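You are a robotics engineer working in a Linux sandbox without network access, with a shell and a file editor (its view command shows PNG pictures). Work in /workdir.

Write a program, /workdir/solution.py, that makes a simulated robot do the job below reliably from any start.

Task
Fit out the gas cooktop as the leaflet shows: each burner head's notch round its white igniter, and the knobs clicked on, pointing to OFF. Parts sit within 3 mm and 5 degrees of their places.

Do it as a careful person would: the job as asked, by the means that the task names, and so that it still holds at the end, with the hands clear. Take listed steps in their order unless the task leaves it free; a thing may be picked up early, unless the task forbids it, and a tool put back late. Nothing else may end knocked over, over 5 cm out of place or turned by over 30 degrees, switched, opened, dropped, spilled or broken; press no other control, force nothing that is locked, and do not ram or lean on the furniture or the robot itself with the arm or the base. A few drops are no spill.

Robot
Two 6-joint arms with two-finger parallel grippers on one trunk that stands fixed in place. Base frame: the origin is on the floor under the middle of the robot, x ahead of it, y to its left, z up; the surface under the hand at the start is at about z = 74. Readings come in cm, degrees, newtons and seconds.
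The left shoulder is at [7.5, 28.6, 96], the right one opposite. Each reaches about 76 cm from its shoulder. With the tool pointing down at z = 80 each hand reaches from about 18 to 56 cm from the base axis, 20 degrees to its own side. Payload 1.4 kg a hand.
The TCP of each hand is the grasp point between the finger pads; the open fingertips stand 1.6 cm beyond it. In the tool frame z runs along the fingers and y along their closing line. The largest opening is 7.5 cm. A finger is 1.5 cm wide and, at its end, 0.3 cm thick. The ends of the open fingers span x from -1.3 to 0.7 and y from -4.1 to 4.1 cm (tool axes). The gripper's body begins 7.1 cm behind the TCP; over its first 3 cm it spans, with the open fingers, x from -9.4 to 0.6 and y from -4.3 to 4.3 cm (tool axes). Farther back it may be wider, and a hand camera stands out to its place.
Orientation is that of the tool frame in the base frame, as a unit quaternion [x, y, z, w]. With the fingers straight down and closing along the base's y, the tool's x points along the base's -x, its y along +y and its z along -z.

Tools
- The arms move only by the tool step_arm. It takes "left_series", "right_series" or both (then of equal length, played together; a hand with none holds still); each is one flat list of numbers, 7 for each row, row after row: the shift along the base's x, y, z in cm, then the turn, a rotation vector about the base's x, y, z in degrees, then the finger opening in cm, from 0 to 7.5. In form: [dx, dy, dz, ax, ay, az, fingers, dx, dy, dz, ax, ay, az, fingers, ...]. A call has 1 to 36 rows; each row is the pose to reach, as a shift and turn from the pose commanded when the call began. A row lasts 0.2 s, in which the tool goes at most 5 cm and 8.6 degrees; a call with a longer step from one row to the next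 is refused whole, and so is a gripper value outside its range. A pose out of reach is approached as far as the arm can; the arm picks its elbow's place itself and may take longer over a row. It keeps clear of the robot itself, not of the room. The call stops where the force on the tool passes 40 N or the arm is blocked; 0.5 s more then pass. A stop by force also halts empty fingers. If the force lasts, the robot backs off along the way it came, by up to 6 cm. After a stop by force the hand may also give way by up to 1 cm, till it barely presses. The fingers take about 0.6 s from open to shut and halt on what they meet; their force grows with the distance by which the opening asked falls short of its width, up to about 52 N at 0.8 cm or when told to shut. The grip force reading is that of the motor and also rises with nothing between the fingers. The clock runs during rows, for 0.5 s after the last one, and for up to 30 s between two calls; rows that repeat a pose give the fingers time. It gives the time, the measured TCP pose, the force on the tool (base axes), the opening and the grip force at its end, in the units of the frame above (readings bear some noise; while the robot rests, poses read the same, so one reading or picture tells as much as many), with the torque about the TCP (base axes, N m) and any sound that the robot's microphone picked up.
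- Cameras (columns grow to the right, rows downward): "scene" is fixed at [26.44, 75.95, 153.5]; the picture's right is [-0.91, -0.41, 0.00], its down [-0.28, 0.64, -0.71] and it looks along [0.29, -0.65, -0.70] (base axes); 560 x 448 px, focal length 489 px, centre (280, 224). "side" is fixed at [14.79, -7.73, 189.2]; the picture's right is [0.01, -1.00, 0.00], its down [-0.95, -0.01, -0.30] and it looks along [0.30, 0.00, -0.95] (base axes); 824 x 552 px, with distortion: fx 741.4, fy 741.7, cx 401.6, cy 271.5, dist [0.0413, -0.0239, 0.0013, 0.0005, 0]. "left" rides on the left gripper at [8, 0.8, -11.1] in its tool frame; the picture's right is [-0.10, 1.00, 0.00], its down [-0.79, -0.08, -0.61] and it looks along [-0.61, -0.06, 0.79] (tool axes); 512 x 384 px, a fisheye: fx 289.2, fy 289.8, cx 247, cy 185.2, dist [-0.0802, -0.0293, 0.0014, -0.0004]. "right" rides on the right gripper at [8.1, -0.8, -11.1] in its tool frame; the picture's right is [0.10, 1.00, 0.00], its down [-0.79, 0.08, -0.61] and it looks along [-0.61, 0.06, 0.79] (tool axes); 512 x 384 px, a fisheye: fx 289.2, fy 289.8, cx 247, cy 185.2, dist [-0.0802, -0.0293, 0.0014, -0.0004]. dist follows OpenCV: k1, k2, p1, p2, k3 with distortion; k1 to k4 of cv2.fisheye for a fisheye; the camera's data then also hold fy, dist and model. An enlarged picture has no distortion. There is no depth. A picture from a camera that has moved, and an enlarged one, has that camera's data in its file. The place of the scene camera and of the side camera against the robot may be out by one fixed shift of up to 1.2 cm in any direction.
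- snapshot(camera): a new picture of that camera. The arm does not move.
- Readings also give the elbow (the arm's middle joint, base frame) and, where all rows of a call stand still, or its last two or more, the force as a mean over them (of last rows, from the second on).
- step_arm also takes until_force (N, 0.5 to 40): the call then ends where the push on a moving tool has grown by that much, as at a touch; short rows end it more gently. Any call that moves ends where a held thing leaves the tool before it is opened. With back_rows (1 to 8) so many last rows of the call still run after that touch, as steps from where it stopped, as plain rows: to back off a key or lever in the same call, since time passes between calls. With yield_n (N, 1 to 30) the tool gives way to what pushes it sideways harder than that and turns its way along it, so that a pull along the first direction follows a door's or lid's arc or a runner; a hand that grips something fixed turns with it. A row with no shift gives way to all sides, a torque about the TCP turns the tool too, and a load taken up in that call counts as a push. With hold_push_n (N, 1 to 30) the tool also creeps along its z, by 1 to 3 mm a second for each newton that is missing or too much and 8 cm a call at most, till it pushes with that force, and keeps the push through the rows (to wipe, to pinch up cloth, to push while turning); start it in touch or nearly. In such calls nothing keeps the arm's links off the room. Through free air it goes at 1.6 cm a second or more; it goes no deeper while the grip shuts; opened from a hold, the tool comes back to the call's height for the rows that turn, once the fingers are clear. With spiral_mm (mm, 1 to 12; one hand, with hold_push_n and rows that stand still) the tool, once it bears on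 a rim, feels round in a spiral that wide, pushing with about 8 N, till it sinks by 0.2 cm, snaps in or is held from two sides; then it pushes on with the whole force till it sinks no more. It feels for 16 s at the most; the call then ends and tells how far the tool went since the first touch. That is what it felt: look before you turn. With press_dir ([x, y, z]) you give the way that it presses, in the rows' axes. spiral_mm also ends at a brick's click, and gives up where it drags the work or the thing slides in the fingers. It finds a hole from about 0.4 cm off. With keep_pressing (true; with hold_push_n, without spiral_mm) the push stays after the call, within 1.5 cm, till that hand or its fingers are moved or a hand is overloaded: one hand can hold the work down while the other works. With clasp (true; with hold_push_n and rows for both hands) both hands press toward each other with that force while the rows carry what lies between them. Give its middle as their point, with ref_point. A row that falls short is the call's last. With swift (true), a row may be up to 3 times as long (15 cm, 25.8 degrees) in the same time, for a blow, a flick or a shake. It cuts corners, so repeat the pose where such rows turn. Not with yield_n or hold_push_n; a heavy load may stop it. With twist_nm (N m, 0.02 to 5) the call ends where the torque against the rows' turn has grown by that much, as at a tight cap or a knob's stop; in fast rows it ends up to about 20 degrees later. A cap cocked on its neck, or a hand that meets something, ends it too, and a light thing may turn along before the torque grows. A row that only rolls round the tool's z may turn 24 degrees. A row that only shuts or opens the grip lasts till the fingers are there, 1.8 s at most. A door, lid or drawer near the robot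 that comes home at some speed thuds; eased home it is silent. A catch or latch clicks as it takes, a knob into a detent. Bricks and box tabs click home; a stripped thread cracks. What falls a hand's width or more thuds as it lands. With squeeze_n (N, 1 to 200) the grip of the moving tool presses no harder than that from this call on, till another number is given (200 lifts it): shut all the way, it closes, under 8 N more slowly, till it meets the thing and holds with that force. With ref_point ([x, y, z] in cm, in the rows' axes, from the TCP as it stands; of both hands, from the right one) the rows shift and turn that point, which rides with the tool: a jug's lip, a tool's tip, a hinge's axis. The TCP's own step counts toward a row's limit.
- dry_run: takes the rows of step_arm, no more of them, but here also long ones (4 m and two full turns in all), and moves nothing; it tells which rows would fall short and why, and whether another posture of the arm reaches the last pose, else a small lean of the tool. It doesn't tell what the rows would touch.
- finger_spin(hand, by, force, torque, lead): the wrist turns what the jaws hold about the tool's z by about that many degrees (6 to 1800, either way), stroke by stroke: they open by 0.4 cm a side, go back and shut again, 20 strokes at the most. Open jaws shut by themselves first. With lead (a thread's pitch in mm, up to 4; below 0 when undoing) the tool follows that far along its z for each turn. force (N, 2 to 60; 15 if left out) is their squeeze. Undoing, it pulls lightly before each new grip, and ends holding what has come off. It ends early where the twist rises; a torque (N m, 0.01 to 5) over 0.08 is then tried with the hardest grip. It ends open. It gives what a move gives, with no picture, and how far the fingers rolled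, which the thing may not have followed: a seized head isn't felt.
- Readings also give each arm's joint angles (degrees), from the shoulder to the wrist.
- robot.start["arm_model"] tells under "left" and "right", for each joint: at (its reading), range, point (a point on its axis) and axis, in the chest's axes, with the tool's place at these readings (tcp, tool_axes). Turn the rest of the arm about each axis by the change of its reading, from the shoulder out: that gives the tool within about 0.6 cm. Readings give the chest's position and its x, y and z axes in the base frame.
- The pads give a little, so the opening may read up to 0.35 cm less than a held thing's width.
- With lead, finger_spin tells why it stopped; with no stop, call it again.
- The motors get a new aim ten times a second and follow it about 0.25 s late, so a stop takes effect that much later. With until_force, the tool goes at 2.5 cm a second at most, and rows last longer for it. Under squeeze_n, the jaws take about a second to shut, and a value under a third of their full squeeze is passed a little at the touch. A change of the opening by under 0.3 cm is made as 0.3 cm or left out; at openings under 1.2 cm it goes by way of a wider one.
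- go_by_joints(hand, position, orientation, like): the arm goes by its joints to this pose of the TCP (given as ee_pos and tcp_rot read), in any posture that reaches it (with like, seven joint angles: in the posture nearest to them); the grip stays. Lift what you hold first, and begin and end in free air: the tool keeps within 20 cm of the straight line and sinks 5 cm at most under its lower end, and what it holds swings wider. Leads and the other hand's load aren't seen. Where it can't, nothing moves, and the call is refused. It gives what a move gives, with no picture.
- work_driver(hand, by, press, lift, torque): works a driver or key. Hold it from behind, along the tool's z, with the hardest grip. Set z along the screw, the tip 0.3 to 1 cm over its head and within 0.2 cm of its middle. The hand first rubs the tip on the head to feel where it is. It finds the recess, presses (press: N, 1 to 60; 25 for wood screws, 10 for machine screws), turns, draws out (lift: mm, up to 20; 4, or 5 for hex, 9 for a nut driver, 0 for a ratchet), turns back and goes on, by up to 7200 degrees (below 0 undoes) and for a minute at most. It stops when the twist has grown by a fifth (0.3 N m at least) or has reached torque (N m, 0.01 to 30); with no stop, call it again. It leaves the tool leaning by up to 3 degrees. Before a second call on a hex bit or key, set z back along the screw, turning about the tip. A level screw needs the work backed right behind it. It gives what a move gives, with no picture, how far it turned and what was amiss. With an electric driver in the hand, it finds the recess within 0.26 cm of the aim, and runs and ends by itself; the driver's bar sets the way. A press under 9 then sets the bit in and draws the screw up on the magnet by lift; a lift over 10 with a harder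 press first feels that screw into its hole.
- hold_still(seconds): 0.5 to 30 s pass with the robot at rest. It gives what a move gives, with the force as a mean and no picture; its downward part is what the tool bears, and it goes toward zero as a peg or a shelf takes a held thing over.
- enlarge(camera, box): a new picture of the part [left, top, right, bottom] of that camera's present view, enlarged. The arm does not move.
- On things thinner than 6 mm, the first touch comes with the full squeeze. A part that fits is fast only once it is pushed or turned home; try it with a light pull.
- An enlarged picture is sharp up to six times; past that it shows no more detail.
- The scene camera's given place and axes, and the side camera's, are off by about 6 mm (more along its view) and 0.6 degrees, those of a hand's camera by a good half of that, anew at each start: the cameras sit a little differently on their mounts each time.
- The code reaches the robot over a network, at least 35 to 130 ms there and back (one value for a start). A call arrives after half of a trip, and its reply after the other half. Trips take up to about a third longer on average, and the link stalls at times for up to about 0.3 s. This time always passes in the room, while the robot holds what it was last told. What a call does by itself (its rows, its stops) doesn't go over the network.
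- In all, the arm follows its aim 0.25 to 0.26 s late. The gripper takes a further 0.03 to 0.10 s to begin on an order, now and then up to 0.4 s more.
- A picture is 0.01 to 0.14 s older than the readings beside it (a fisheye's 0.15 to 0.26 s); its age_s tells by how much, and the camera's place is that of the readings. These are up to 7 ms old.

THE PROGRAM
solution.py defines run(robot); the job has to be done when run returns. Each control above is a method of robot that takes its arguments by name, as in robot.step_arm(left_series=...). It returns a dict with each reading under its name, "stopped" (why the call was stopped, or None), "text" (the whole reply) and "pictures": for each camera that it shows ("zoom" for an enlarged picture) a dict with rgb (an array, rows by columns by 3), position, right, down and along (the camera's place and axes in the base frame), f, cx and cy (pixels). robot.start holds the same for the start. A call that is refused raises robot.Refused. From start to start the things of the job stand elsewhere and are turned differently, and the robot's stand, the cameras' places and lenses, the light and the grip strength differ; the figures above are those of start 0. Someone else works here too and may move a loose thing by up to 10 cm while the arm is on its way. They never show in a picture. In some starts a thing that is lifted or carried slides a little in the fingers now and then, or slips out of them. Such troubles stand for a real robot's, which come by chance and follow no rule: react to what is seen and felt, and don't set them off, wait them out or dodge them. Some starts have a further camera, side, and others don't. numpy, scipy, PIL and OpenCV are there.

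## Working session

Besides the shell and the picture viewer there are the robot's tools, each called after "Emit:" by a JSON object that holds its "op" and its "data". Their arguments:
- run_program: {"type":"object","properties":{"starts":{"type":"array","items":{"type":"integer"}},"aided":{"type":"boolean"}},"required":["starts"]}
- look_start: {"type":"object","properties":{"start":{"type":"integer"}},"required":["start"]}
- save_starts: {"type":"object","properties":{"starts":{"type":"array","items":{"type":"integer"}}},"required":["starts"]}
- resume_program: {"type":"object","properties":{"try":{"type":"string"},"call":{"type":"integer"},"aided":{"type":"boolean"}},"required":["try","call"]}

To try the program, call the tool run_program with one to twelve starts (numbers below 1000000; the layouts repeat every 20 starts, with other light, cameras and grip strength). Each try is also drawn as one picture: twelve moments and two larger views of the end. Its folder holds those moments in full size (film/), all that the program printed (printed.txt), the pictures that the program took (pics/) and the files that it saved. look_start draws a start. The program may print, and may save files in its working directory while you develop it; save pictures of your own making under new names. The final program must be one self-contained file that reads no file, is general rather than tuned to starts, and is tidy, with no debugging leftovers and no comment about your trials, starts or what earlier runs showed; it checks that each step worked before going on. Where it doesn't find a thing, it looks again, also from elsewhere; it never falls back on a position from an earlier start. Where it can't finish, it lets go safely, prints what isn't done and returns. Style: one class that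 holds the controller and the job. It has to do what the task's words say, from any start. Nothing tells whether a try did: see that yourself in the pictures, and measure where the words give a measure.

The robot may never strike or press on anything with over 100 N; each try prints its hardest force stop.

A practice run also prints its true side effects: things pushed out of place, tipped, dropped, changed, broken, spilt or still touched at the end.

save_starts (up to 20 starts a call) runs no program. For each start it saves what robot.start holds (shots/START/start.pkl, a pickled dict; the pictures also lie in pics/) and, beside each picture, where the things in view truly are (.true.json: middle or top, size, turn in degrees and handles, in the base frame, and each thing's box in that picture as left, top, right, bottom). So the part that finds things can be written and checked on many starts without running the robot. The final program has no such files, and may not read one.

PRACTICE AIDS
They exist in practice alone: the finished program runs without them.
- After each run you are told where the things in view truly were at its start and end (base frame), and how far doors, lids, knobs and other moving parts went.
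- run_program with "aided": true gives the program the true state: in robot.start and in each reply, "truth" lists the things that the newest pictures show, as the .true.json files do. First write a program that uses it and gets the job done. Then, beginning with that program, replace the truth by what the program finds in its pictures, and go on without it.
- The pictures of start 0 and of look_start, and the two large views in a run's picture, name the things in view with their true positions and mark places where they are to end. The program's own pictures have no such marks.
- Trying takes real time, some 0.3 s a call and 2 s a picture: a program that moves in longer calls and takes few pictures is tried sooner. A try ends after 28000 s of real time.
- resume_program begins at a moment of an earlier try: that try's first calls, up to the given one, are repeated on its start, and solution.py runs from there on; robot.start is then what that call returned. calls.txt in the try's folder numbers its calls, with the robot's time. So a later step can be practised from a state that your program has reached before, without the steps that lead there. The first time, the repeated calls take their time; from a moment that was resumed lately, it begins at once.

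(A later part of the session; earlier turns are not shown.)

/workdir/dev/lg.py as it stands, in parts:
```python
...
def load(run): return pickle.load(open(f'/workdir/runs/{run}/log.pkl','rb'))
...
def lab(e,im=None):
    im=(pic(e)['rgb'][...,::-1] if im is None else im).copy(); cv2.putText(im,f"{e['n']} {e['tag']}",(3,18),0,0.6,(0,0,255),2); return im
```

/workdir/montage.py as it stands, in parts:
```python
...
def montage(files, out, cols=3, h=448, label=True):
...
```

```bash
cd /workdir && cat src/d_vision.py && cat dev/base1.py && cat dev/lg.py && cat dev/models_cal.py
```

```text
# ---------------------------------------------------------------------------------------------
# Fitting shapes to pictures
# ---------------------------------------------------------------------------------------------

def camera_frame(picture):
    axes = np.column_stack([picture["right"], picture["down"], picture["along"]])
    return pose(picture["position"], Rotation.from_matrix(axes).as_matrix())


def make_view(picture, frame):
    """Prepare an undistorted picture, taken from `frame`, for fitting."""
    rgb = np.asarray(picture["rgb"])
    view = SimpleNamespace(rgb=rgb, frame=frame, f=picture["f"], size=np.array(rgb.shape[1::-1]),
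                           centre=np.array([picture["cx"], picture["cy"]]) - 0.5, screens=[],
                           gradients={})
    return view


def gradients(view, shrink=1):
    """Colour gradients of a reduced picture, in units of the weakest edge worth trusting."""
    if shrink not in view.gradients:
        tone = view.rgb.astype(np.float32)
        if shrink > 1:
            width, height = view.size // shrink
            tone = cv2.resize(tone[:height * shrink, :width * shrink], (int(width), int(height)),
                              interpolation=cv2.INTER_AREA)
        level = cv2.GaussianBlur(tone.mean(2), (0, 0), 6)[..., None] + 20
        tone = cv2.GaussianBlur(tone, (0, 0), 0.8)
        gx, gy = (cv2.Sobel(tone, cv2.CV_32F, *order, scale=1 / 8) / level
                  for order in ((1, 0), (0, 1)))
        grain = np.percentile(np.sqrt((gx * gx + gy * gy).sum(2))[::3, ::3], 40)
        floor = np.float32(max(0.02, 3.5 * grain))
        view.gradients[shrink] = gx / floor, gy / floor
    return view.gradients[shrink]


def project(view, points):
    local = apply(inverse(view.frame), points)
    return local[..., :2] / np.maximum(local[..., 2:], 1e-3) * view.f + view.centre


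def sight_lines(view, pixels):
    flat = (np.asarray(pixels, float) - view.centre) / view.f
    rays = np.concatenate([flat, np.ones_like(flat[..., :1])], -1) @ view.frame[:3, :3].T
    return rays / norm(rays)[..., None]


def screened(view, points):
    """Tell for each point whether one of the view's screens, (shape, pose) pairs, hides it."""
    result = np.zeros(len(points), bool)
    for shape, frame in view.screens:
        back = inverse(frame)
        result |= hidden(shape, apply(back, points), apply(back, view.frame[:3, 3]))
    return result


def visible_edges(view, shape, frame, spacing=5.0, border=3):
    """Points and tangents (in the shape's frame) of the edges that the view should show."""
    eye = apply(inverse(frame), view.frame[:3, 3])
    points, tangents = edge_samples(shape, eye, 1 / view.f, spacing)
    placed = apply(frame, points)
    pixels = project(view, placed)
    keep = np.all((pixels > border) & (pixels < view.size - 1 - border), 1)
    keep &= (placed - view.frame[:3, 3]) @ view.frame[:3, 2] > 3
    keep[keep] = ~hidden(shape, points[keep], eye)
    keep[keep] = ~screened(view, placed[keep])
    return points[keep], tangents[keep]


def edge_pixels(view, frame, points, tangents):
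    """Picture positions and unit normals of edge samples."""
    pixels = project(view, apply(frame, points))
    along = project(view, apply(frame, points + 0.01 * tangents)) - pixels
    return pixels, along[:, ::-1] * [1, -1] / np.maximum(norm(along), 1e-9)[:, None]


def edge_strength(view, pixels, normals, offsets):
    """Strength of rightly oriented edges at the given offsets along each normal."""
    grid = (pixels[:, None] + normals[:, None] * offsets[:, None]).astype(np.float32)
    gx, gy = (cv2.remap(part, grid, None, cv2.INTER_LINEAR) for part in gradients(view))
    nx, ny = normals[:, None, :1], normals[:, None, 1:]
    return norm(gx * nx + gy * ny) - 1.2 * norm(gy * nx - gx * ny)


def nearest_edges(view, pixels, normals, reach):
    """Offset along each normal to the likeliest edge, and how clear that edge is (0 to 1)."""
    span = int(np.ceil(2.5 * reach)) + 1
    offsets = np.arange(-span, span + 1.0)
    strength = edge_strength(view, pixels, normals, offsets)
    before, here, after = strength[:, :-2], strength[:, 1:-1], strength[:, 2:]
    clarity = np.where((here >= before) & (here > after) & (here > 0.3), here / (here + 1), 0)
    pick = np.arange(len(pixels)), np.argmax(
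        clarity * np.exp(-0.5 * (offsets[1:-1] / reach) ** 2), 1)
    bend = np.minimum(before[pick] + after[pick] - 2 * here[pick], -1e-6)
    fraction = np.clip(0.5 * (before[pick] - after[pick]) / bend, -0.5, 0.5)
    return offsets[1:-1][pick[1]] + fraction, clarity[pick]


def edge_support(view, shape, frame, spacing=5.0):
    """For each edge sample that should show, how well the picture bears it out (0 to 1)."""
    points, tangents = visible_edges(view, shape, frame, spacing)
    if len(points) == 0:
        return np.zeros(0)
    offset, clarity = nearest_edges(view, *edge_pixels(view, frame, points, tangents), 1.0)
    return np.minimum(1.5 * clarity, 1) * np.exp(-0.5 * (offset / 0.9) ** 2)


def refine(views, shape, start, prior, doubt, reaches=(4, 2.5, 1.5, 1.0)):
    """Fit a shape's pose to the edges of one or more views.

    The fit begins at `start` and is held near `prior` by `doubt`: the expected errors along
    (cm) and about (degrees) the shape's own axes.
    """
    stiffness = 1 / np.r_[doubt[:3], np.radians(doubt[3:])] ** 2
    frame, normal_matrix = start, np.diag(stiffness)
    for reach in reaches:
        samples = [(view, *visible_edges(view, shape, frame)) for view in views]
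        samples = [sample for sample in samples if len(sample[1])]
        for _ in range(3):
            away = inverse(prior) @ frame
            normal_matrix = np.diag(stiffness)
            pull = -stiffness * np.r_[away[:3, 3], np.radians(turn_of(away[:3, :3]))]
            for view, points, tangents in samples:
                pixels, normals = edge_pixels(view, frame, points, tangents)
                offset, clarity = nearest_edges(view, pixels, normals, reach)
                to_camera = inverse(view.frame) @ frame
                local = apply(to_camera, points)
                slope = np.c_[normals, -np.sum(normals * local[:, :2], 1) / local[:, 2]]
                slope = slope * view.f / local[:, 2:] @ to_camera[:3, :3]
                jacobian = np.c_[slope, np.cross(points, slope)]
                weight = (clarity / (1 + (offset / (0.6 * reach)) ** 2) / reach) ** 2
                normal_matrix += jacobian.T @ (jacobian * weight[:, None])
                pull += jacobian.T @ (weight * offset)
            step = np.linalg.solve(normal_matrix, pull)
            frame = frame @ pose(step[:3], turn(np.degrees(step[3:])))
    support = np.concatenate([edge_support(view, shape, frame) for view in views])
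    error = np.sqrt(np.diag(np.linalg.inv(normal_matrix)))
    return SimpleNamespace(pose=frame, score=support.sum() / max(len(support), 25),
                           count=support.sum(), error=np.r_[error[:3], np.degrees(error[3:])])


def orientation_field(view, shrink):
    """Edge directions as doubled-angle vectors whose length saturates with the contrast."""
    key = ("field", shrink)
    if key not in view.gradients:
        gx, gy = gradients(view, shrink)
        xx, yy, xy = (gx * gx).sum(2), (gy * gy).sum(2), (gx * gy).sum(2)
        view.gradients[key] = np.dstack([xx - yy, 2 * xy]) / (xx + yy + 3)[..., None]
    return view.gradients[key]


def slide_match(view, shape, frame, reach, shrink, peaks=1):
    """Slide the shape's outline over the picture by up to `reach` pixels.

    Returns the best places as (score, pose), each pose being turned about the camera.
    """
    points, tangents = visible_edges(view, shape, frame, 2.5 * shrink, -reach / 2)
    if len(points) < 12:
        return []
    pixels, normals = edge_pixels(view, frame, points, tangents)
    span = int(reach / shrink) + 1
    field = orientation_field(view, shrink)
    pad = 2 * span + 2
    field = cv2.copyMakeBorder(field, pad, pad, pad, pad, cv2.BORDER_CONSTANT)
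    cells = np.round((pixels + 0.5) / shrink - 0.5).astype(int) + pad
    low, high = cells.min(0), cells.max(0) + 1
    template = np.zeros((*(high - low)[::-1], 2), np.float32)
    doubled = np.c_[normals[:, 0] ** 2 - normals[:, 1] ** 2, 2 * normals.prod(1)]
    template[cells[:, 1] - low[1], cells[:, 0] - low[0]] = doubled
    window = field[low[1] - span:high[1] + span, low[0] - span:high[0] + span]
    scores = cv2.matchTemplate(window, template, cv2.TM_CCORR) / np.sum(template ** 2)
    middle = pixels.mean(0)
    found = []
    for _ in range(peaks):
        _, score, _, place = cv2.minMaxLoc(scores)
        cv2.circle(scores, place, 4, -1.0, -1)
        rotation = swing(*sight_lines(view, [middle, middle + (np.array(place) - span) * shrink]))
        eye = view.frame[:3, 3]
        found.append((score, pose(eye - rotation @ eye, rotation) @ frame))
    return found

import numpy as np, cv2, pickle, time
from scipy.spatial.transform import Rotation as Rot
np.set_printoptions(precision=2,suppress=True)
SIDE={'left':1,'right':-1}
def tool_rot(az, tilt):
    a,t=np.radians([az,tilt])
    x=np.array([-np.cos(t)*np.cos(a),-np.cos(t)*np.sin(a),-np.sin(t)])
    z=np.array([np.sin(t)*np.cos(a),np.sin(t)*np.sin(a),-np.cos(t)])
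    return np.column_stack([x,np.cross(z,x),z])
def ik(h,p,R):
    W=p-R@[4.4,0,16.63]-[6,30*SIDE[h],96]
    az=np.arctan2(W[1],W[0]); er=np.array([np.cos(az),np.sin(az),0]); et=np.array([-np.sin(az),np.cos(az),0])
    z=R[:,2]; side=np.arcsin(z@et); pitch=np.arctan2(-z[2],z@er)
    r=W@er-2-7.4*np.cos(pitch); u=W[2]+7.4*np.sin(pitch)
    c=(r*r+u*u-26.4**2-25.224**2)/(2*26.4*25.224)
    if abs(c)>1: return None
    b=np.arccos(c); q3=np.degrees(b)+13.76
    q2=np.degrees(np.arctan2(r,u)-np.arctan2(25.224*np.sin(b),26.4+25.224*np.cos(b)))
    q4=np.degrees(pitch)-(q2+q3-90)
    x0=-np.sin(pitch)*er-np.array([0,0,np.cos(pitch)])
    roll=np.degrees(np.arctan2(np.cross(x0,R[:,0])@z,x0@R[:,0]))
    return np.array([np.degrees(az),q2,q3,q4,np.degrees(side),roll])
def ok(h,p,R,m=3):
    q=ik(h,np.array(p,float),R)
    return q is not None and -88+m<q[1]<118-m and 13.76+12<q[2]<175-m and abs(q[3])<88-m and abs(q[4])<88-m and abs(q[5])<118-m
def raw_px(c,P):
    d=np.array(P,float)-c['position']; x,y,z=d@c['right'],d@c['down'],d@c['along']
    x,y=x/z,y/z; r=np.hypot(x,y)
    if c.get('model')=='fisheye':
        t=np.arctan(r); k=c['dist']; s=t*(1+k[0]*t**2+k[1]*t**4+k[2]*t**6+k[3]*t**8)/max(r,1e-9)
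    elif 'dist' in c:
        k=c['dist']; s=1+k[0]*r*r+k[1]*r**4
    else: s=1
    return np.array([c['cx']+c['f']*x*s,c['cy']+c.get('fy',c['f'])*y*s])
class Ctl:
    def __init__(s,robot):
        s.r=robot; s.last=robot.start; s.log=[]; s.n=0
        s.cmd={h:s.pose(h) for h in('left','right')}
        s.grip={h:7.5 for h in('left','right')}
        s.cams=robot.start['pictures']
        s.mount={}
        for h in SIDE:
            p,R=s.pose(h); c=s.cams[h]
            s.mount[h]=(R.T@(c['position']-p),R.T@np.column_stack([c['right'],c['down'],c['along']]))
    def cam(s,name):
        c=dict(s.cams[name])
        if name in SIDE:
            p,R=s.pose(name); t,M=s.mount[name]; A=R@M
            c.update(position=p+R@t,right=A[:,0],down=A[:,1],along=A[:,2])
        return c
    def pose(s,h):
        return np.array(s.last[h+'_ee_pos']),Rot.from_quat(s.last[h+'_tcp_rot']).as_matrix()
    def rec(s,tag,r,**kw):
        s.n+=1
        s.log.append(dict(n=s.n,tag=tag,reply=r,cmd={h:(p.copy(),R.copy()) for h,(p,R) in s.cmd.items()},state={k:v for k,v in s.last.items() if k not in('pictures','text')},**kw))
    def move(s,h,p=None,R=None,grip=None,v=3.0,w=6.0,hold=0,tag='move',**kw):
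        p0,R0=s.cmd[h]
        p=p0 if p is None else np.array(p,float); R=R0 if R is None else R
        if not ok(h,p,R): say('NOT OK',tag,p,ik(h,p,R)); return None
        if grip is not None: s.grip[h]=grip
        d=p-p0; a=Rot.from_matrix(R@R0.T).as_rotvec(degrees=True)
        n=int(max(1,np.ceil(np.linalg.norm(d)/v),np.ceil(np.linalg.norm(a)/w)))
        rows=[]
        for k in list(range(1,n+1))+[n]*hold: rows+=list(d*k/n)+list(a*k/n)+[s.grip[h]]
        r=s.r.step_arm(**{h+'_series':[float(x) for x in rows]},**kw)
        s.last=r; s.cmd[h]=(p,R); s.rec(tag,r,hand=h)
        q,Q=s.pose(h)
        extra=[l for l in r['text'].split('\n') if not l.startswith(('left_','right_','chest','clock')) and 'joints allow' not in l]
        say(s.n,tag,'t',r['clock'],'p',q,'err',q-p,Rot.from_matrix(Q@R.T).as_rotvec(degrees=True),'F',r[h+'_contact_force'],'w',r[h+'_gripper_width'],r[h+'_finger_force'],r['stopped'] or '',extra or '')
        return r
    def zoom(s,cam,box,tag='zoom',**kw):
        r=s.r.enlarge(camera=cam,box=[float(b) for b in box]); s.rec(tag,r,cam=cam,box=box,**kw); return r['pictures']['zoom']
    def look(s,cam,P,rad,tag='look',**kw):
        c=s.cam(cam); u=raw_px(c,P); H,W=c['rgb'].shape[:2]
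        r=max(rad*c['f']/np.linalg.norm(np.array(P)-c['position']),(H if cam not in SIDE else W)/12)
        box=[max(0,u[0]-r),max(0,u[1]-r),min(W,u[0]+r),min(H,u[1]+r)]
        if box[2]-box[0]<20 or box[3]-box[1]<20: return None
        return s.zoom(cam,box,tag,P=P,**kw)
    def snap(s,cam,tag='snap'):
        r=s.r.snapshot(camera=cam); s.rec(tag,r,cam=cam); return r['pictures'][cam]
    def save(s):
        pickle.dump((s.r.start,s.log),open('log.pkl','wb'))
def radial(h,p): return np.degrees(np.arctan2(p[1]-30*SIDE[h],p[0]-6))
def say(*a):
    with open('notes.txt','a') as f: print(*a,file=f)
import pickle, numpy as np, cv2, sys
sys.path.insert(0,'/workdir'); from montage import montage
def load(run): return pickle.load(open(f'/workdir/runs/{run}/log.pkl','rb'))
def pic(e): return list(e['reply']['pictures'].values())[0]
def lab(e,im=None):
    im=(pic(e)['rgb'][...,::-1] if im is None else im).copy(); cv2.putText(im,f"{e['n']} {e['tag']}",(3,18),0,0.6,(0,0,255),2); return im
# parametrised shapes for calibration
D0=dict(hR=2.8,hsp=0.9,hspc=0.1,hz1=1.0,hz2=2.0,hc=0.04,hb=1.9,hbc=0.15,hz3=2.5,hnr=2.3,hnw=0.42,
 rR=2.7,rr=1.95,rh=1.3,rc=0.06,rci=0.12,rcib=0.12,
 cR=2.85,cp=1.85,cpc=0.12,cz1=0.5,cz2=1.4,cc=0.2,dS=0.6,
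 kR=1.8,kz1=1.3,kc1=0.1,kr=1.7,kz2=2.4,kc2=0.2,kp0=0.3,kp1=1.6,kpw=0.12,kpz=0.02,
 gh=7.4,gb=0.4,gz1=0.9,gz2=1.7,gz3=5.0,gz4=5.8,gt=1.8,gf=0.35,gfc=0.1,gpw=0.4,
 by=10,bR=4.0,bs=2.0,bh=1.2,bi=0.95,bc=0.2,ix=2.7,ir=0.25,ih=2.2,uR=0.95,ur=0.5,uh=0.4,uc=0.15,sx=12.5,sy=4.5,sr=0.4,sh=1.7,sf=0.22,px0=15,px1=9,py=20,t0=10.2,t1=9.5,tw=0.4,dz=0.03)
D0.update(hsp=.92,hz1=1.0,hb=2.02,hnr=2.22,hnrS=1.62,hnw=.47,hnwS=.47,hnu=.4,hnuS=.4,rr=2.07,rc=.05,rci=.1,rcib=.1,cp=2.02,cpc=.15,cz1=.64,kz1=1.25,kc1=.15,kp0=.1,kp1=1.5,kpw=.15)
D0.update(hcb=.05,rcb=.05,ccb=.05,cz1=.6,kcb=.05,kc3=.05,bc2=.05,ic=.1,uc2=.05,plate=1,hb=2.0,hspc=.15,hnr=2.2,hnrS=1.6,hnw=.45,hnwS=.45,hnu=.45,hnuS=.45,bs=2.0,bh=1.1,bi=.97,ix=2.6,ih=1.9,uR=.95,ur=.55,uh=.4,uc=.2,sx=12.4,sr=.36,sh=1.4,sf=.2,px0=15.05,px1=9.05,py=19.95,t0=10.22,t1=9.45,tw=.42,gb=.38,gz1=1.0,gz2=1.8,gz3=4.9,gz4=5.8,gt=1.83,gf=.39,gpw=.33)
def shapes(d):
    d=SimpleNamespace(**d); S={}
    for size,k in (('large',0),('small',d.dS)):
        R=d.hR-k; b=d.hb-k; root=(d.hnr if k==0 else d.hnrS); w=(d.hnw if k==0 else d.hnwS); u=(d.hnu if k==0 else d.hnuS); rim=-np.sqrt(R*R-w*w)
        lines=[]
        for z in (d.hz1,d.hz2):
            c=[(rim,w,z),(-root,u,z),(-root,-u,z),(rim,-w,z)]
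            lines+=list(zip(c,c[1:]))
        lines+=[((x,y,d.hz1),(x,y,d.hz2)) for x,y in ((rim,w),(rim,-w),(-root,u),(-root,-u))]
        S[size+' burner head']=make_shape([(0,0,[(0,0),(d.hsp-d.hspc,0),(d.hsp,d.hspc),(d.hsp,d.hz1),(R-d.hcb,d.hz1),(R,d.hz1+d.hcb),(R,d.hz2-d.hc),(R-d.hc,d.hz2),(b,d.hz2),(b,d.hz3-d.hbc),(b-d.hbc,d.hz3),(0,d.hz3)])],lines=lines,notch=(root,w))
        R=d.rR-k; r=d.rr-k
        S[size+' flame ring']=make_shape([(0,0,[(r,d.rcib),(r+d.rcib,0),(R-d.rcb,0),(R,d.rcb),(R,d.rh-d.rc),(R-d.rc,d.rh),(r+d.rci,d.rh),(r,d.rh-d.rci),(r,d.rcib)][:])])
        R=d.cR-k; r=d.cp-k
        S[size+' burner cap']=make_shape([(0,0,[(0,0),(r-d.cpc,0),(r,d.cpc),(r,d.cz1),(R-d.ccb,d.cz1),(R,d.cz1+d.ccb),(R,d.cz2-d.cc),(R-d.cc,d.cz2),(0,d.cz2)])])
    z=d.kz2+d.kpz
    S['control knob']=make_shape([(0,0,[(0,0),(d.kR-d.kcb,0),(d.kR,d.kcb),(d.kR,d.kz1),(d.kR-d.kc1,d.kz1+d.kc1),(d.kr,d.kz1+d.kc1+d.kc3),(d.kr,d.kz2-d.kc2),(d.kr-d.kc2,d.kz2),(0,d.kz2)])],lines=polygon_edges([(d.kp0,d.kpw,z),(d.kp1,d.kpw,z),(d.kp1,-d.kpw,z),(d.kp0,-d.kpw,z)]))
    boxes=[];h=d.gh;b=d.gb;w=d.gpw
    for q in range(4):
        Q=np.round(turn(UP*90*q))
        for lo,hi in (((h-b,-h-b,d.gz1),(h+b,h+b,d.gz2)),((h-b,-w,d.gz2),(h+b,w,d.gz4)),((d.gt,-w,d.gz3),(h+b,w,d.gz4))):
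            a,c=Q@lo,Q@hi; boxes.append((np.minimum(a,c),np.maximum(a,c)))
    S['burner grate']=make_shape([(x,y,[(0,0),(d.gf-d.gfc,0),(d.gf,d.gfc),(d.gf,d.gz1)]) for x in(h,-h) for y in(h,-h)],[box_solid(*b) for b in boxes],[e for b in boxes for e in box_edges(*b)])
    L=[];lines=polygon_edges([(-d.px0,d.py,0),(d.px1,d.py,0),(d.px1,-d.py,0),(-d.px0,-d.py,0)]) if d.plate else []
    for s,k in((1,0),(-1,d.dS)):
        y=s*d.by
        L.append((0,y,[(d.bR-k,d.dz),(d.bs-k,d.dz),(d.bs-k,d.bh-d.bc2),(d.bs-k-d.bc2,d.bh),(d.bi+d.bc,d.bh),(d.bi,d.bh-d.bc),(d.bi,d.dz)]))
        L.append((k-d.ix,y,[(d.ir,d.dz),(d.ir,d.ih),(d.ir-d.ic,d.ih+d.ic),(0,d.ih+d.ic)]))
        L+=[(a,y+c,[(d.uR,0),(d.uR,d.uh-d.uc2),(d.uR-d.uc2,d.uh),(d.ur+d.uc,d.uh),(d.ur,d.uh-d.uc),(d.ur,0)]) for a in(h,-h) for c in (h,-h)]
        y=s*d.sy
        L.append((-d.sx,y,[(d.sr,0),(d.sr,d.sh),(0,d.sh)]))
        lines.append(((d.sf-d.sx,y-0.26,d.sh),(d.sf-d.sx,y+0.26,d.sh)))
        lines+=polygon_edges([(-d.t0,y+d.tw,0),(-d.t1,y,0),(-d.t0,y-d.tw,0)])
    S['cooktop']=make_shape(L,lines=lines)
    return S
def draw(view,shape,frame,im=None,col=(0,0,255),z=1):
    if im is None: im=cv2.resize(view.rgb[...,::-1],None,fx=z,fy=z,interpolation=cv2.INTER_CUBIC)
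    p,t=visible_edges(view,shape,frame,4)
    for u in project(view,apply(frame,p)):
        x,y=np.round((u+0.5)*z-0.5).astype(int); im[y:y+1+(z>1),x:x+1+(z>1)]=col
    return im
def search(view,shape,T,doubt,reach,yaws=(0,),scales=(1,),shrink=3):
    c=[]
    eye=view.frame[:3,3]
    for y in yaws:
        for s in scales:
            F=T@level_pose((0,0,0),y); F=shifted(F,(F[:3,3]-eye)*(s-1))
            c+=slide_match(view,shape,F,reach,shrink)
    c.sort(key=lambda x:-x[0])
    fs=[refine([view],shape,F,F,np.array(doubt,float)) for _,F in c[:3]]
    return max(fs,key=lambda f:f.score) if fs else None
```

```bash
cd /workdir && cat dev/cal4.py dev/e3.py dev/kin.py; cat shots/0/pics/*scene*.true.json | head -60; ls shots/0 shots/0/pics; cat runs/004_start0/calls.txt | head -30
```

```text
exec(open('/workdir/dev/cal2.py').read().split("if __name__")[0])
old=shapes
FD=dict(xa=.62,ya=0.0,za=1.6,xb=-.75,yb=0.0,xc=-2.87,yc=0.07,xd=-5.2,yd=0.25,ye=.28,yf=.76,zf=-1.05,yg=1.59,xg=.62,yh=.15)
def shapes(d):
    d=SimpleNamespace(**d); S={}
    for g in G:
        L=[]
        for s in(1,-1):
            P=lambda x,y,z:(x,s*(g/2+y),z)
            A=P(d.xa,d.ya,d.za);B=P(d.xb,d.yb,d.za);C=P(d.xc,d.yc,-1);Dd=P(d.xd,d.yd,-3.5);E=P(d.xa,d.ye,d.za);F=P(d.xa,d.yf,d.zf);Gg=P(d.xg,d.yg,-3.0);H=P(d.xa,d.yh,-3)
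            L+=[(A,B),(B,C),(C,Dd),(A,E),(E,F),(F,Gg),(A,H)]
        S[g]=make_shape(lines=L)
    return S
def toolpose(e,h): return pose(e['state'][h+'_ee_pos'],Rotation.from_quat(e['state'][h+'_tcp_rot']).as_matrix())
items=[];G=set()
for run in ('005_start0','005_start21','005_start42','005_start63'):
    st,log=load(run)
    for e in log:
        if e['tag']=='finger':
            h=e['cam']; p=pic(e); v=make_view(p,inverse(toolpose(e,h))@camera_frame(p)); g=e['state'][h+'_gripper_width']; G.add(g)
            items.append(dict(v=v,name=g,T=np.eye(4),doubt=np.array([.35,.35,.35,.3,.3,.3]),e=e))
S=shapes(FD)
for it in items:
    f=search(it['v'],S[it['name']],np.eye(4),it['doubt'],40,scales=np.arange(.94,1.07,.01),shrink=2); it['T']=pose(apply(f.pose,[0,0,1.6])-[0,0,1.6])
bundle(items,FD,'xb yb xc yc xd yd ye yf zf yg xg yh ya'.split(),(4,3,3,2,2,1.5,1.5,1,1,1,1))
S=shapes(FD)
print(np.mean([it['T'][:3,3] for it in items],0))
def run(robot):
    c=Ctl(robot)
    for h in SIDE:
        c.move(h,[22,40*SIDE[h],97],tool_rot(20*SIDE[h],0))
    for cam in ('scene','side'):
        c.look(cam,[58,-2,77],26,'topall')
    for h in SIDE:
        s=SIDE[h]
        c.move(h,[22,40*s,86],tool_rot(20*s,0))
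        for g in (7.5,4.5,1.5):
            c.move(h,grip=g,hold=3)
            c.zoom(h,[150,100,360,310],'finger')
            p,R=c.pose(h)
            for k in (-1,1): c.look(h,p+R@[0,k*g/2,0],2.2,'tip')
        c.move(h,grip=7.5,hold=3)
        c.move(h,[35,20*s,92],tool_rot(-20*s,10))
        for P,tilt,daz in (([52,8*s,90],25,0),([58,8*s,86],38,0),([50,3*s,83],25,0),([50,3*s,83.5],25,0),([50,3*s,83],25,0),([50.5,3*s,83],25,0),([50,3*s,83],25,0),([50,3.5*s,83],25,0),([50,3*s,83],25,0),([50,3*s,83],25,30*s),([40,3*s,86],10,0),([52,-6*s,85],42,0)):
            P=np.array(P,float)+[0,-2,0]
            if c.move(h,P,tool_rot(radial(h,P)+daz,tilt)):
                c.zoom(h,[120,30,380,290],'htopw')
        c.move(h,[30,30*s,95],tool_rot(0,0))
    if abs(robot.start['left_ee_pos'][0]-26.4)<0.05:
        c.move('left',[34,8,92],tool_rot(0,0),grip=0,hold=3)
        c.move('right',[34,-12,94],tool_rot(90,52))
        c.look('right',[35,8,97],11,'gside'); c.look('right',[34.5,8,93],3.5,'gside'); c.look('right',[34,8,105],22,'gside')
    c.save()
import numpy as np, pickle
from scipy.spatial.transform import Rotation as Rot
def unit(v): return v/np.linalg.norm(v)
def rot(v): return Rot.from_rotvec(v).as_matrix()
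def fk_full(m,q):
    R=np.eye(3); t=np.zeros(3); pts=[];axs=[]
    for i in range(7):
        a=np.array(m['axis'][i]); p=np.array(m['point'][i])
        pts.append(R@p+t); axs.append(R@a)
        if np.linalg.norm(a)==0: continue
        Ri=rot(unit(a)*np.radians(q[i]-m['at'][i]))
        t=R@(p-Ri@p)+t; R=R@Ri
    return R@np.array(m['tcp'])+t, R@np.array(m['tool_axes']).T, np.array(pts), np.array(axs)
if __name__=='__main__':
    np.set_printoptions(precision=3,suppress=True)
    for i in (0,5,11):
        s=pickle.load(open(f'shots/{i}/start.pkl','rb'))
        for h in ('left','right'):
            m=s['arm_model'][h]
            p,R,pts,axs=fk_full(m,[0,0,0,90,0,90,0])
            print(i,h,p,R.ravel(),'\n',pts.ravel(),'\n',axs.ravel())
    st,log=pickle.load(open('runs/003_start0/log.pkl','rb'))
    for e in log[:9]:
        s=e['state']; p,R,_,_=fk_full(st['arm_model']['left'],s['left_joint angles'])
        print(p+[0,0,96]-s['left_ee_pos'],Rot.from_matrix(R@Rot.from_quat(s['left_tcp_rot']).as_matrix().T).as_rotvec(degrees=True))
{"time_s": 0.0, "things": [{"name": "large burner head", "centre": [45.7, 24.8, 75.2], "size": [5.6, 5.5, 2.5], "yaw": 43.0, "tilt": 0, "foot_top_z": [74.0, 76.5], "box": [275, 304, 305, 331]}, {"name": "large flame ring", "centre": [52.1, -43.1, 74.7], "size": [5.4, 5.4, 1.3], "yaw": -129.0, "tilt": 0, "foot_top_z": [74.0, 75.3], "box": [353, 124, 373, 138]}, {"name": "large burner cap", "centre": [41.5, -35.1, 74.7], "size": [5.7, 5.7, 1.4], "yaw": 114.0, "tilt": 0, "foot_top_z": [74.0, 75.4], "box": [381, 148, 391, 161]}, {"name": "burner grate", "centre": [78.0, 32.6, 76.9], "size": [15.6, 15.6, 5.8], "yaw": 19.0, "tilt": 0, "foot_top_z": [74.0, 79.8], "box": [74, 248, 175, 331]}, {"name": "small burner head", "centre": [41.3, 0.5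, 75.2], "size": [4.4, 4.3, 2.5], "yaw": 128.0, "tilt": 0, "foot_top_z": [74.0, 76.5], "box": [341, 232, 362, 249]}, {"name": "small flame ring", "centre": [40.3, -15.1, 74.7], "size": [4.2, 4.2, 1.3], "yaw": 81.0, "tilt": 0, "foot_top_z": [74.0, 75.3], "box": [366, 194, 384, 209]}, {"name": "small burner cap", "centre": [52.4, -28.5, 74.7], "size": [4.5, 4.5, 1.4], "yaw": 87.0, "tilt": 0, "foot_top_z": [74.0, 75.4], "box": [337, 152, 354, 164]}, {"name": "burner grate", "centre": [76.7, -40.6, 76.9], "size": [15.6, 15.6, 5.8], "yaw": 22.0, "tilt": 0, "foot_top_z": [74.0, 79.8], "box": [254, 88, 308, 133]}, {"name": "control knob", "centre": [59.7, 31.7, 75.2], "size": [3.6, 3.6, 2.4], "yaw": -60.0, "tilt": 0, "foot_top_z": [74.0, 76.4], "box": [199, 309, 219, 331]}, {"name": "control knob", "centre": [43.2, 41.5, 75.2], "size": [3.6, 3.6, 2.4], "yaw": -172.0, "tilt": 0, "foot_top_z": [74.0, 76.4], "box": [254, 386, 275, 412]}]}shots/0:
pics
start.pkl

shots/0/pics:
000_left.json
000_left.png
000_left.true.json
000_right.json
000_right.png
000_right.true.json
000_scene.json
000_scene.png
000_scene.true.json
000_side.json
000_side.png
000_side.true.json
1 4.3 s step_arm
2 7.4 s step_arm
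3 7.5 s snapshot
4 7.7 s enlarge
5 7.8 s enlarge
6 8.0 s enlarge
7 8.1 s enlarge
8 8.3 s enlarge
9 8.4 s enlarge
10 8.6 s enlarge
11 8.7 s enlarge
12 8.9 s enlarge
13 9.0 s enlarge
14 9.2 s enlarge
15 9.3 s enlarge
16 9.5 s enlarge
17 9.6 s enlarge
18 9.8 s enlarge
19 9.9 s enlarge
20 10.1 s enlarge
21 10.2 s snapshot
22 10.4 s enlarge
23 10.6 s enlarge
24 10.7 s enlarge
25 10.9 s enlarge
26 11.1 s enlarge
27 11.2 s enlarge
28 11.3 s enlarge
29 11.5 s enlarge
30 11.7 s enlarge
```

View /workdir/start0/pics/000_scene.png

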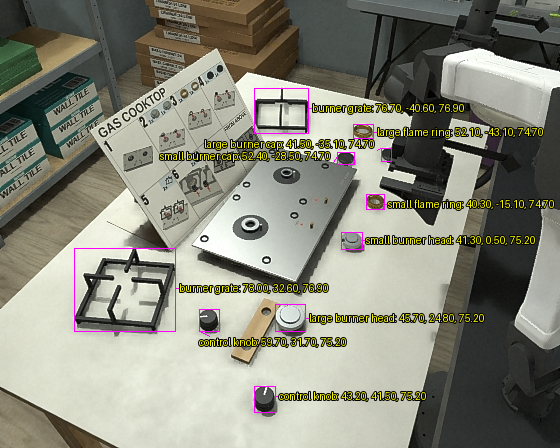

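View /workdir/start0/pics/000_side.png

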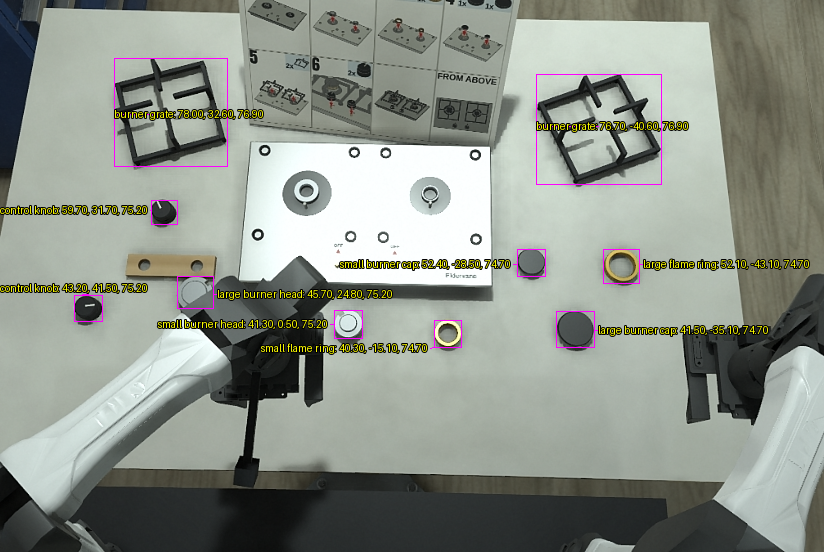

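```bash
cd /workdir && cat > dev/layouts.py <<'E'
import json,glob
def layout(i):
    out={}
    for cam in ('side','scene','left','right'):
        try: th=json.load(open(f'/workdir/shots/{i}/pics/000_{cam}.true.json'))['things']
        except Exception: continue
        for t in th:
            k=(t['name'],tuple(t['centre']))
            out[k]=t
    return list(out.values())
if __name__=='__main__':
    short={'large burner head':'H','small burner head':'h','large flame ring':'R','small flame ring':'r','large burner cap':'C','small burner cap':'c','burner grate':'G','control knob':'K'}
    for i in range(20):
        L=sorted(layout(i),key=lambda t:'HhRrCcGK'.index(short[t['name']]))
        print(i,' '.join(f"{short[t['name']]}({t['centre'][0]:.0f},{t['centre'][1]:.0f}"+(f",{t['yaw']+90:.0f})" if short[t['name']] in 'HhGK' else ')') for t in L))
E
python3 dev/layouts.py; python3 - <<'E'
import sys; sys.path.insert(0,'/workdir/dev')
from lg import *
st,log=load('004_start0')
es=[e for e in log if e['tag'] in('hpart','htop','htopw','hgrate','finger') and 'pictures' in e['reply'] and e['reply']['pictures']]
print([(e['n'],e['tag']) for e in es])
montage([lab(e) for e in es[::max(1,len(es)//12)][:12]],'tmp/m.png',4,380)
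E
```

```text
0 H(46,25,133) h(41,0,218) R(52,-43) r(40,-15) C(42,-35) c(52,-28) G(78,33,109) G(77,-41,112) K(60,32,30) K(43,42,-82)
1 H(57,25,233) h(47,38,233) R(45,-27) r(62,-48) C(56,-32) c(39,-1) G(80,32,-80) G(78,-42,-9) K(56,37,214) K(66,38,266)
2 H(35,23,159) h(32,41,170) R(34,6) r(63,-29) C(31,-35) c(30,-16) G(65,35,186) G(78,-32,84) K(69,19,-65) K(35,31,2)
3 H(37,14,124) h(27,48,125) R(38,-27) r(37,-5) C(60,-14) c(49,-17) G(65,57,151) G(60,-32,176) K(42,50,161) K(29,21,144)
4 H(43,28,252) h(31,36,228) R(57,-37) r(55,-20) C(61,-46) c(38,-2) G(74,44,21) G(77,-28,6) K(38,12,207) K(49,47,133)
5 H(53,35,144) h(34,20,72) R(52,-41) r(68,-23) C(44,-36) c(42,-11) G(76,41,219) G(77,-36,105) K(69,26,-3) K(41,24,79)
6 H(42,25,214) h(29,7,181) R(33,-2) r(29,-22) C(48,-27) c(48,-39) G(63,40,103) G(70,-42,55) K(68,24,74) K(52,26,260)
7 H(35,-6,190) h(29,19,-35) R(38,-16) r(34,-28) C(43,-43) c(51,-30) G(70,35,164) G(69,-37,233) K(51,23,-70) K(46,38,161)
8 H(33,33,8) h(52,30,32) R(33,-29) r(43,-42) C(55,-48) c(36,-19) G(76,31,-85) G(77,-49,100) K(58,19,16) K(61,29,237)
9 H(35,0,-36) h(35,24,75) R(28,-12) r(46,-55) C(53,-38) c(40,-44) G(70,32,52) G(75,-50,-65) K(68,-10,-79) K(33,9,-3)
10 H(26,28,167) h(48,47,264) R(31,-3) r(42,-23) C(48,-33) c(42,-42) G(70,37,259) G(63,-32,-14) K(40,23,182) K(38,30,-1)
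11 H(36,10,-42) h(50,24,239) R(32,-25) r(32,-13) C(45,-48) c(52,-26) G(74,34,39) G(75,-36,-50) K(36,23,-50) K(54,40,130)
12 H(50,39,173) h(42,26,65) R(35,-9) r(42,-38) C(54,-39) c(59,-24) G(73,38,-5) G(74,-35,186) K(32,-1,221) K(59,43,47)
13 H(32,13,87) h(48,48,-40) R(29,-5) r(52,-38) C(60,-21) c(37,4) G(68,51,-31) G(79,-28,-71) K(41,41,178) K(28,26,119)
14 H(46,32,59) h(36,10,-41) R(45,-42) r(55,-45) C(50,-32) c(43,-51) G(67,32,136) G(77,-43,42) K(56,16,198) K(35,19,214)
15 H(39,-7,-72) h(36,6,-45) R(33,-33) r(40,-48) C(36,-16) c(58,-38) G(77,26,185) G(75,-46,37) K(59,22,-14) K(46,19,85)
16 H(33,7,58) h(53,22,57) R(53,-44) r(45,-39) C(35,-30) c(61,-54) G(72,31,240) G(73,-41,-88) K(35,18,104) K(45,39,5)
17 H(50,37,-10) h(47,52,64) R(37,3) r(53,-35) C(66,-37) c(32,-22) G(66,41,106) G(62,-22,-12) K(31,10,-42) K(31,32,-81)
18 H(31,26,255) h(50,35,270) R(45,-21) r(38,-3) C(45,-40) c(37,-14) G(69,43,-3) G(79,-31,-89) K(32,9,4) K(40,44,206)
19 H(34,-4,163) h(43,26,44) R(46,-41) r(37,-16) C(30,-28) c(58,-36) G(66,25,90) G(63,-53,110) K(51,40,95) K(31,16,76)
[(41, 'finger'), (43, 'finger'), (45, 'finger'), (47, 'finger'), (49, 'finger'), (52, 'hpart'), (54, 'hpart'), (56, 'hpart'), (59, 'hpart'), (61, 'hpart'), (63, 'hpart'), (66, 'hpart'), (68, 'hpart'), (70, 'hpart'), (73, 'hpart'), (75, 'hpart'), (77, 'hpart'), (80, 'htop'), (81, 'htopw'), (83, 'htop'), (84, 'htopw'), (86, 'htop'), (87, 'htopw'), (89, 'htop'), (90, 'htopw'), (92, 'htop'), (93, 'htopw'), (95, 'htop'), (96, 'htopw'), (98, 'htop'), (99, 'htopw'), (101, 'hgrate'), (105, 'finger'), (107, 'finger'), (109, 'finger'), (111, 'finger'), (113, 'finger'), (116, 'hpart'), (118, 'hpart'), (120, 'hpart'), (123, 'hpart'), (125, 'hpart'), (127, 'hpart'), (130, 'hpart'), (132, 'hpart'), (134, 'hpart'), (137, 'hpart'), (139, 'hpart'),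 (141, 'hpart'), (144, 'htop'), (145, 'htopw'), (147, 'htop'), (148, 'htopw'), (150, 'htop'), (151, 'htopw'), (153, 'htop'), (154, 'htopw'), (156, 'htop'), (157, 'htopw'), (159, 'htop'), (160, 'htopw'), (162, 'htop'), (163, 'htopw'), (165, 'hgrate')]
```

View /workdir/tmp/m.png

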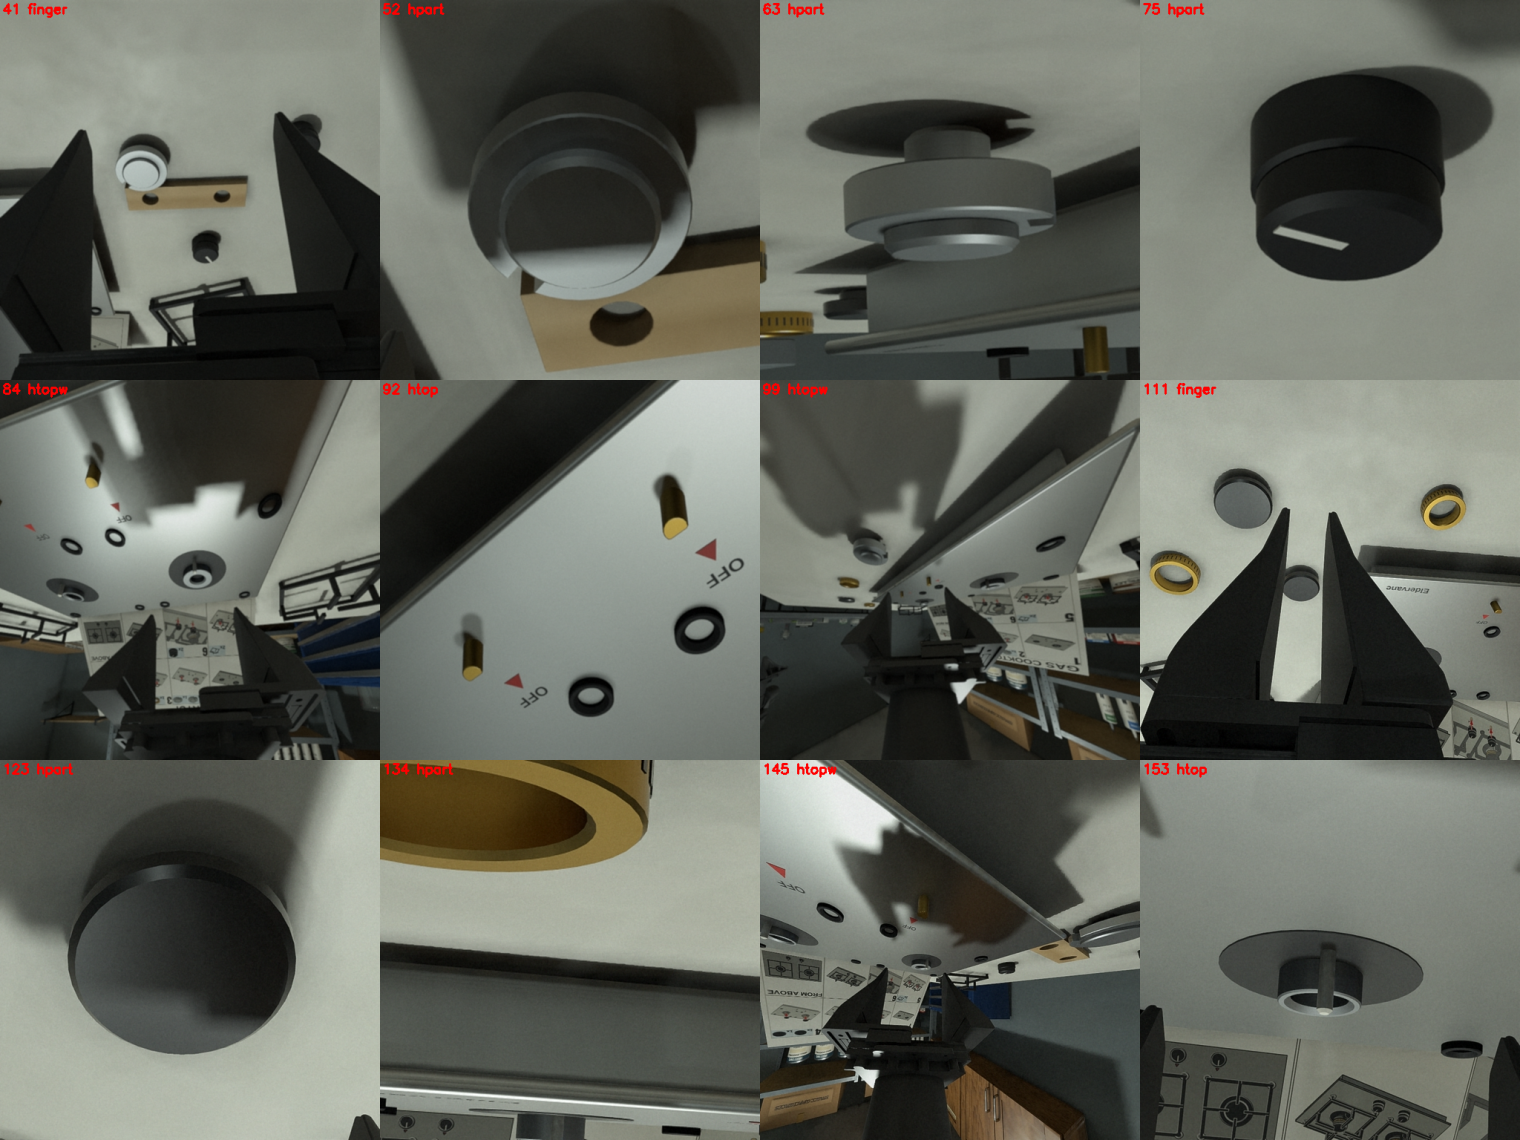

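```bash
cd /workdir && python3 - <<'E'
import sys; sys.path.insert(0,'/workdir/dev')
from lg import *
ims=[]
for i in (0,9,13,15):
    for cam in ('scene','side'):
        im=cv2.imread(f'shots/{i}/pics/000_{cam}.png'); cv2.putText(im,str(i),(5,25),0,1,(0,0,255),2); ims.append(im)
montage(ims,'tmp/m.png',4,400)
st,log=load('004_start0')
print([(e['n'],e['tag'],e.get('cam')) for e in log[:40]])
E
```

```text
[(1, 'move', None), (2, 'move', None), (3, 'snap', 'scene'), (4, 'part', 'scene'), (5, 'part', 'scene'), (6, 'part', 'scene'), (7, 'part', 'scene'), (8, 'part', 'scene'), (9, 'part', 'scene'), (10, 'part', 'scene'), (11, 'part', 'scene'), (12, 'part', 'scene'), (13, 'part', 'scene'), (14, 'top', 'scene'), (15, 'top', 'scene'), (16, 'top', 'scene'), (17, 'top', 'scene'), (18, 'top', 'scene'), (19, 'top', 'scene'), (20, 'topall', 'scene'), (21, 'snap', 'side'), (22, 'part', 'side'), (23, 'part', 'side'), (24, 'part', 'side'), (25, 'part', 'side'), (26, 'part', 'side'), (27, 'part', 'side'), (28, 'part', 'side'), (29, 'part', 'side'), (30, 'part', 'side'), (31, 'part', 'side'), (32, 'top', 'side'), (33, 'top', 'side'), (34, 'top', 'side'), (35, 'top', 'side'), (36, 'top', 'side'), (37, 'top', 'side'), (38, 'topall', 'side'), (39, 'move', None), (40, 'move', None)]
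```

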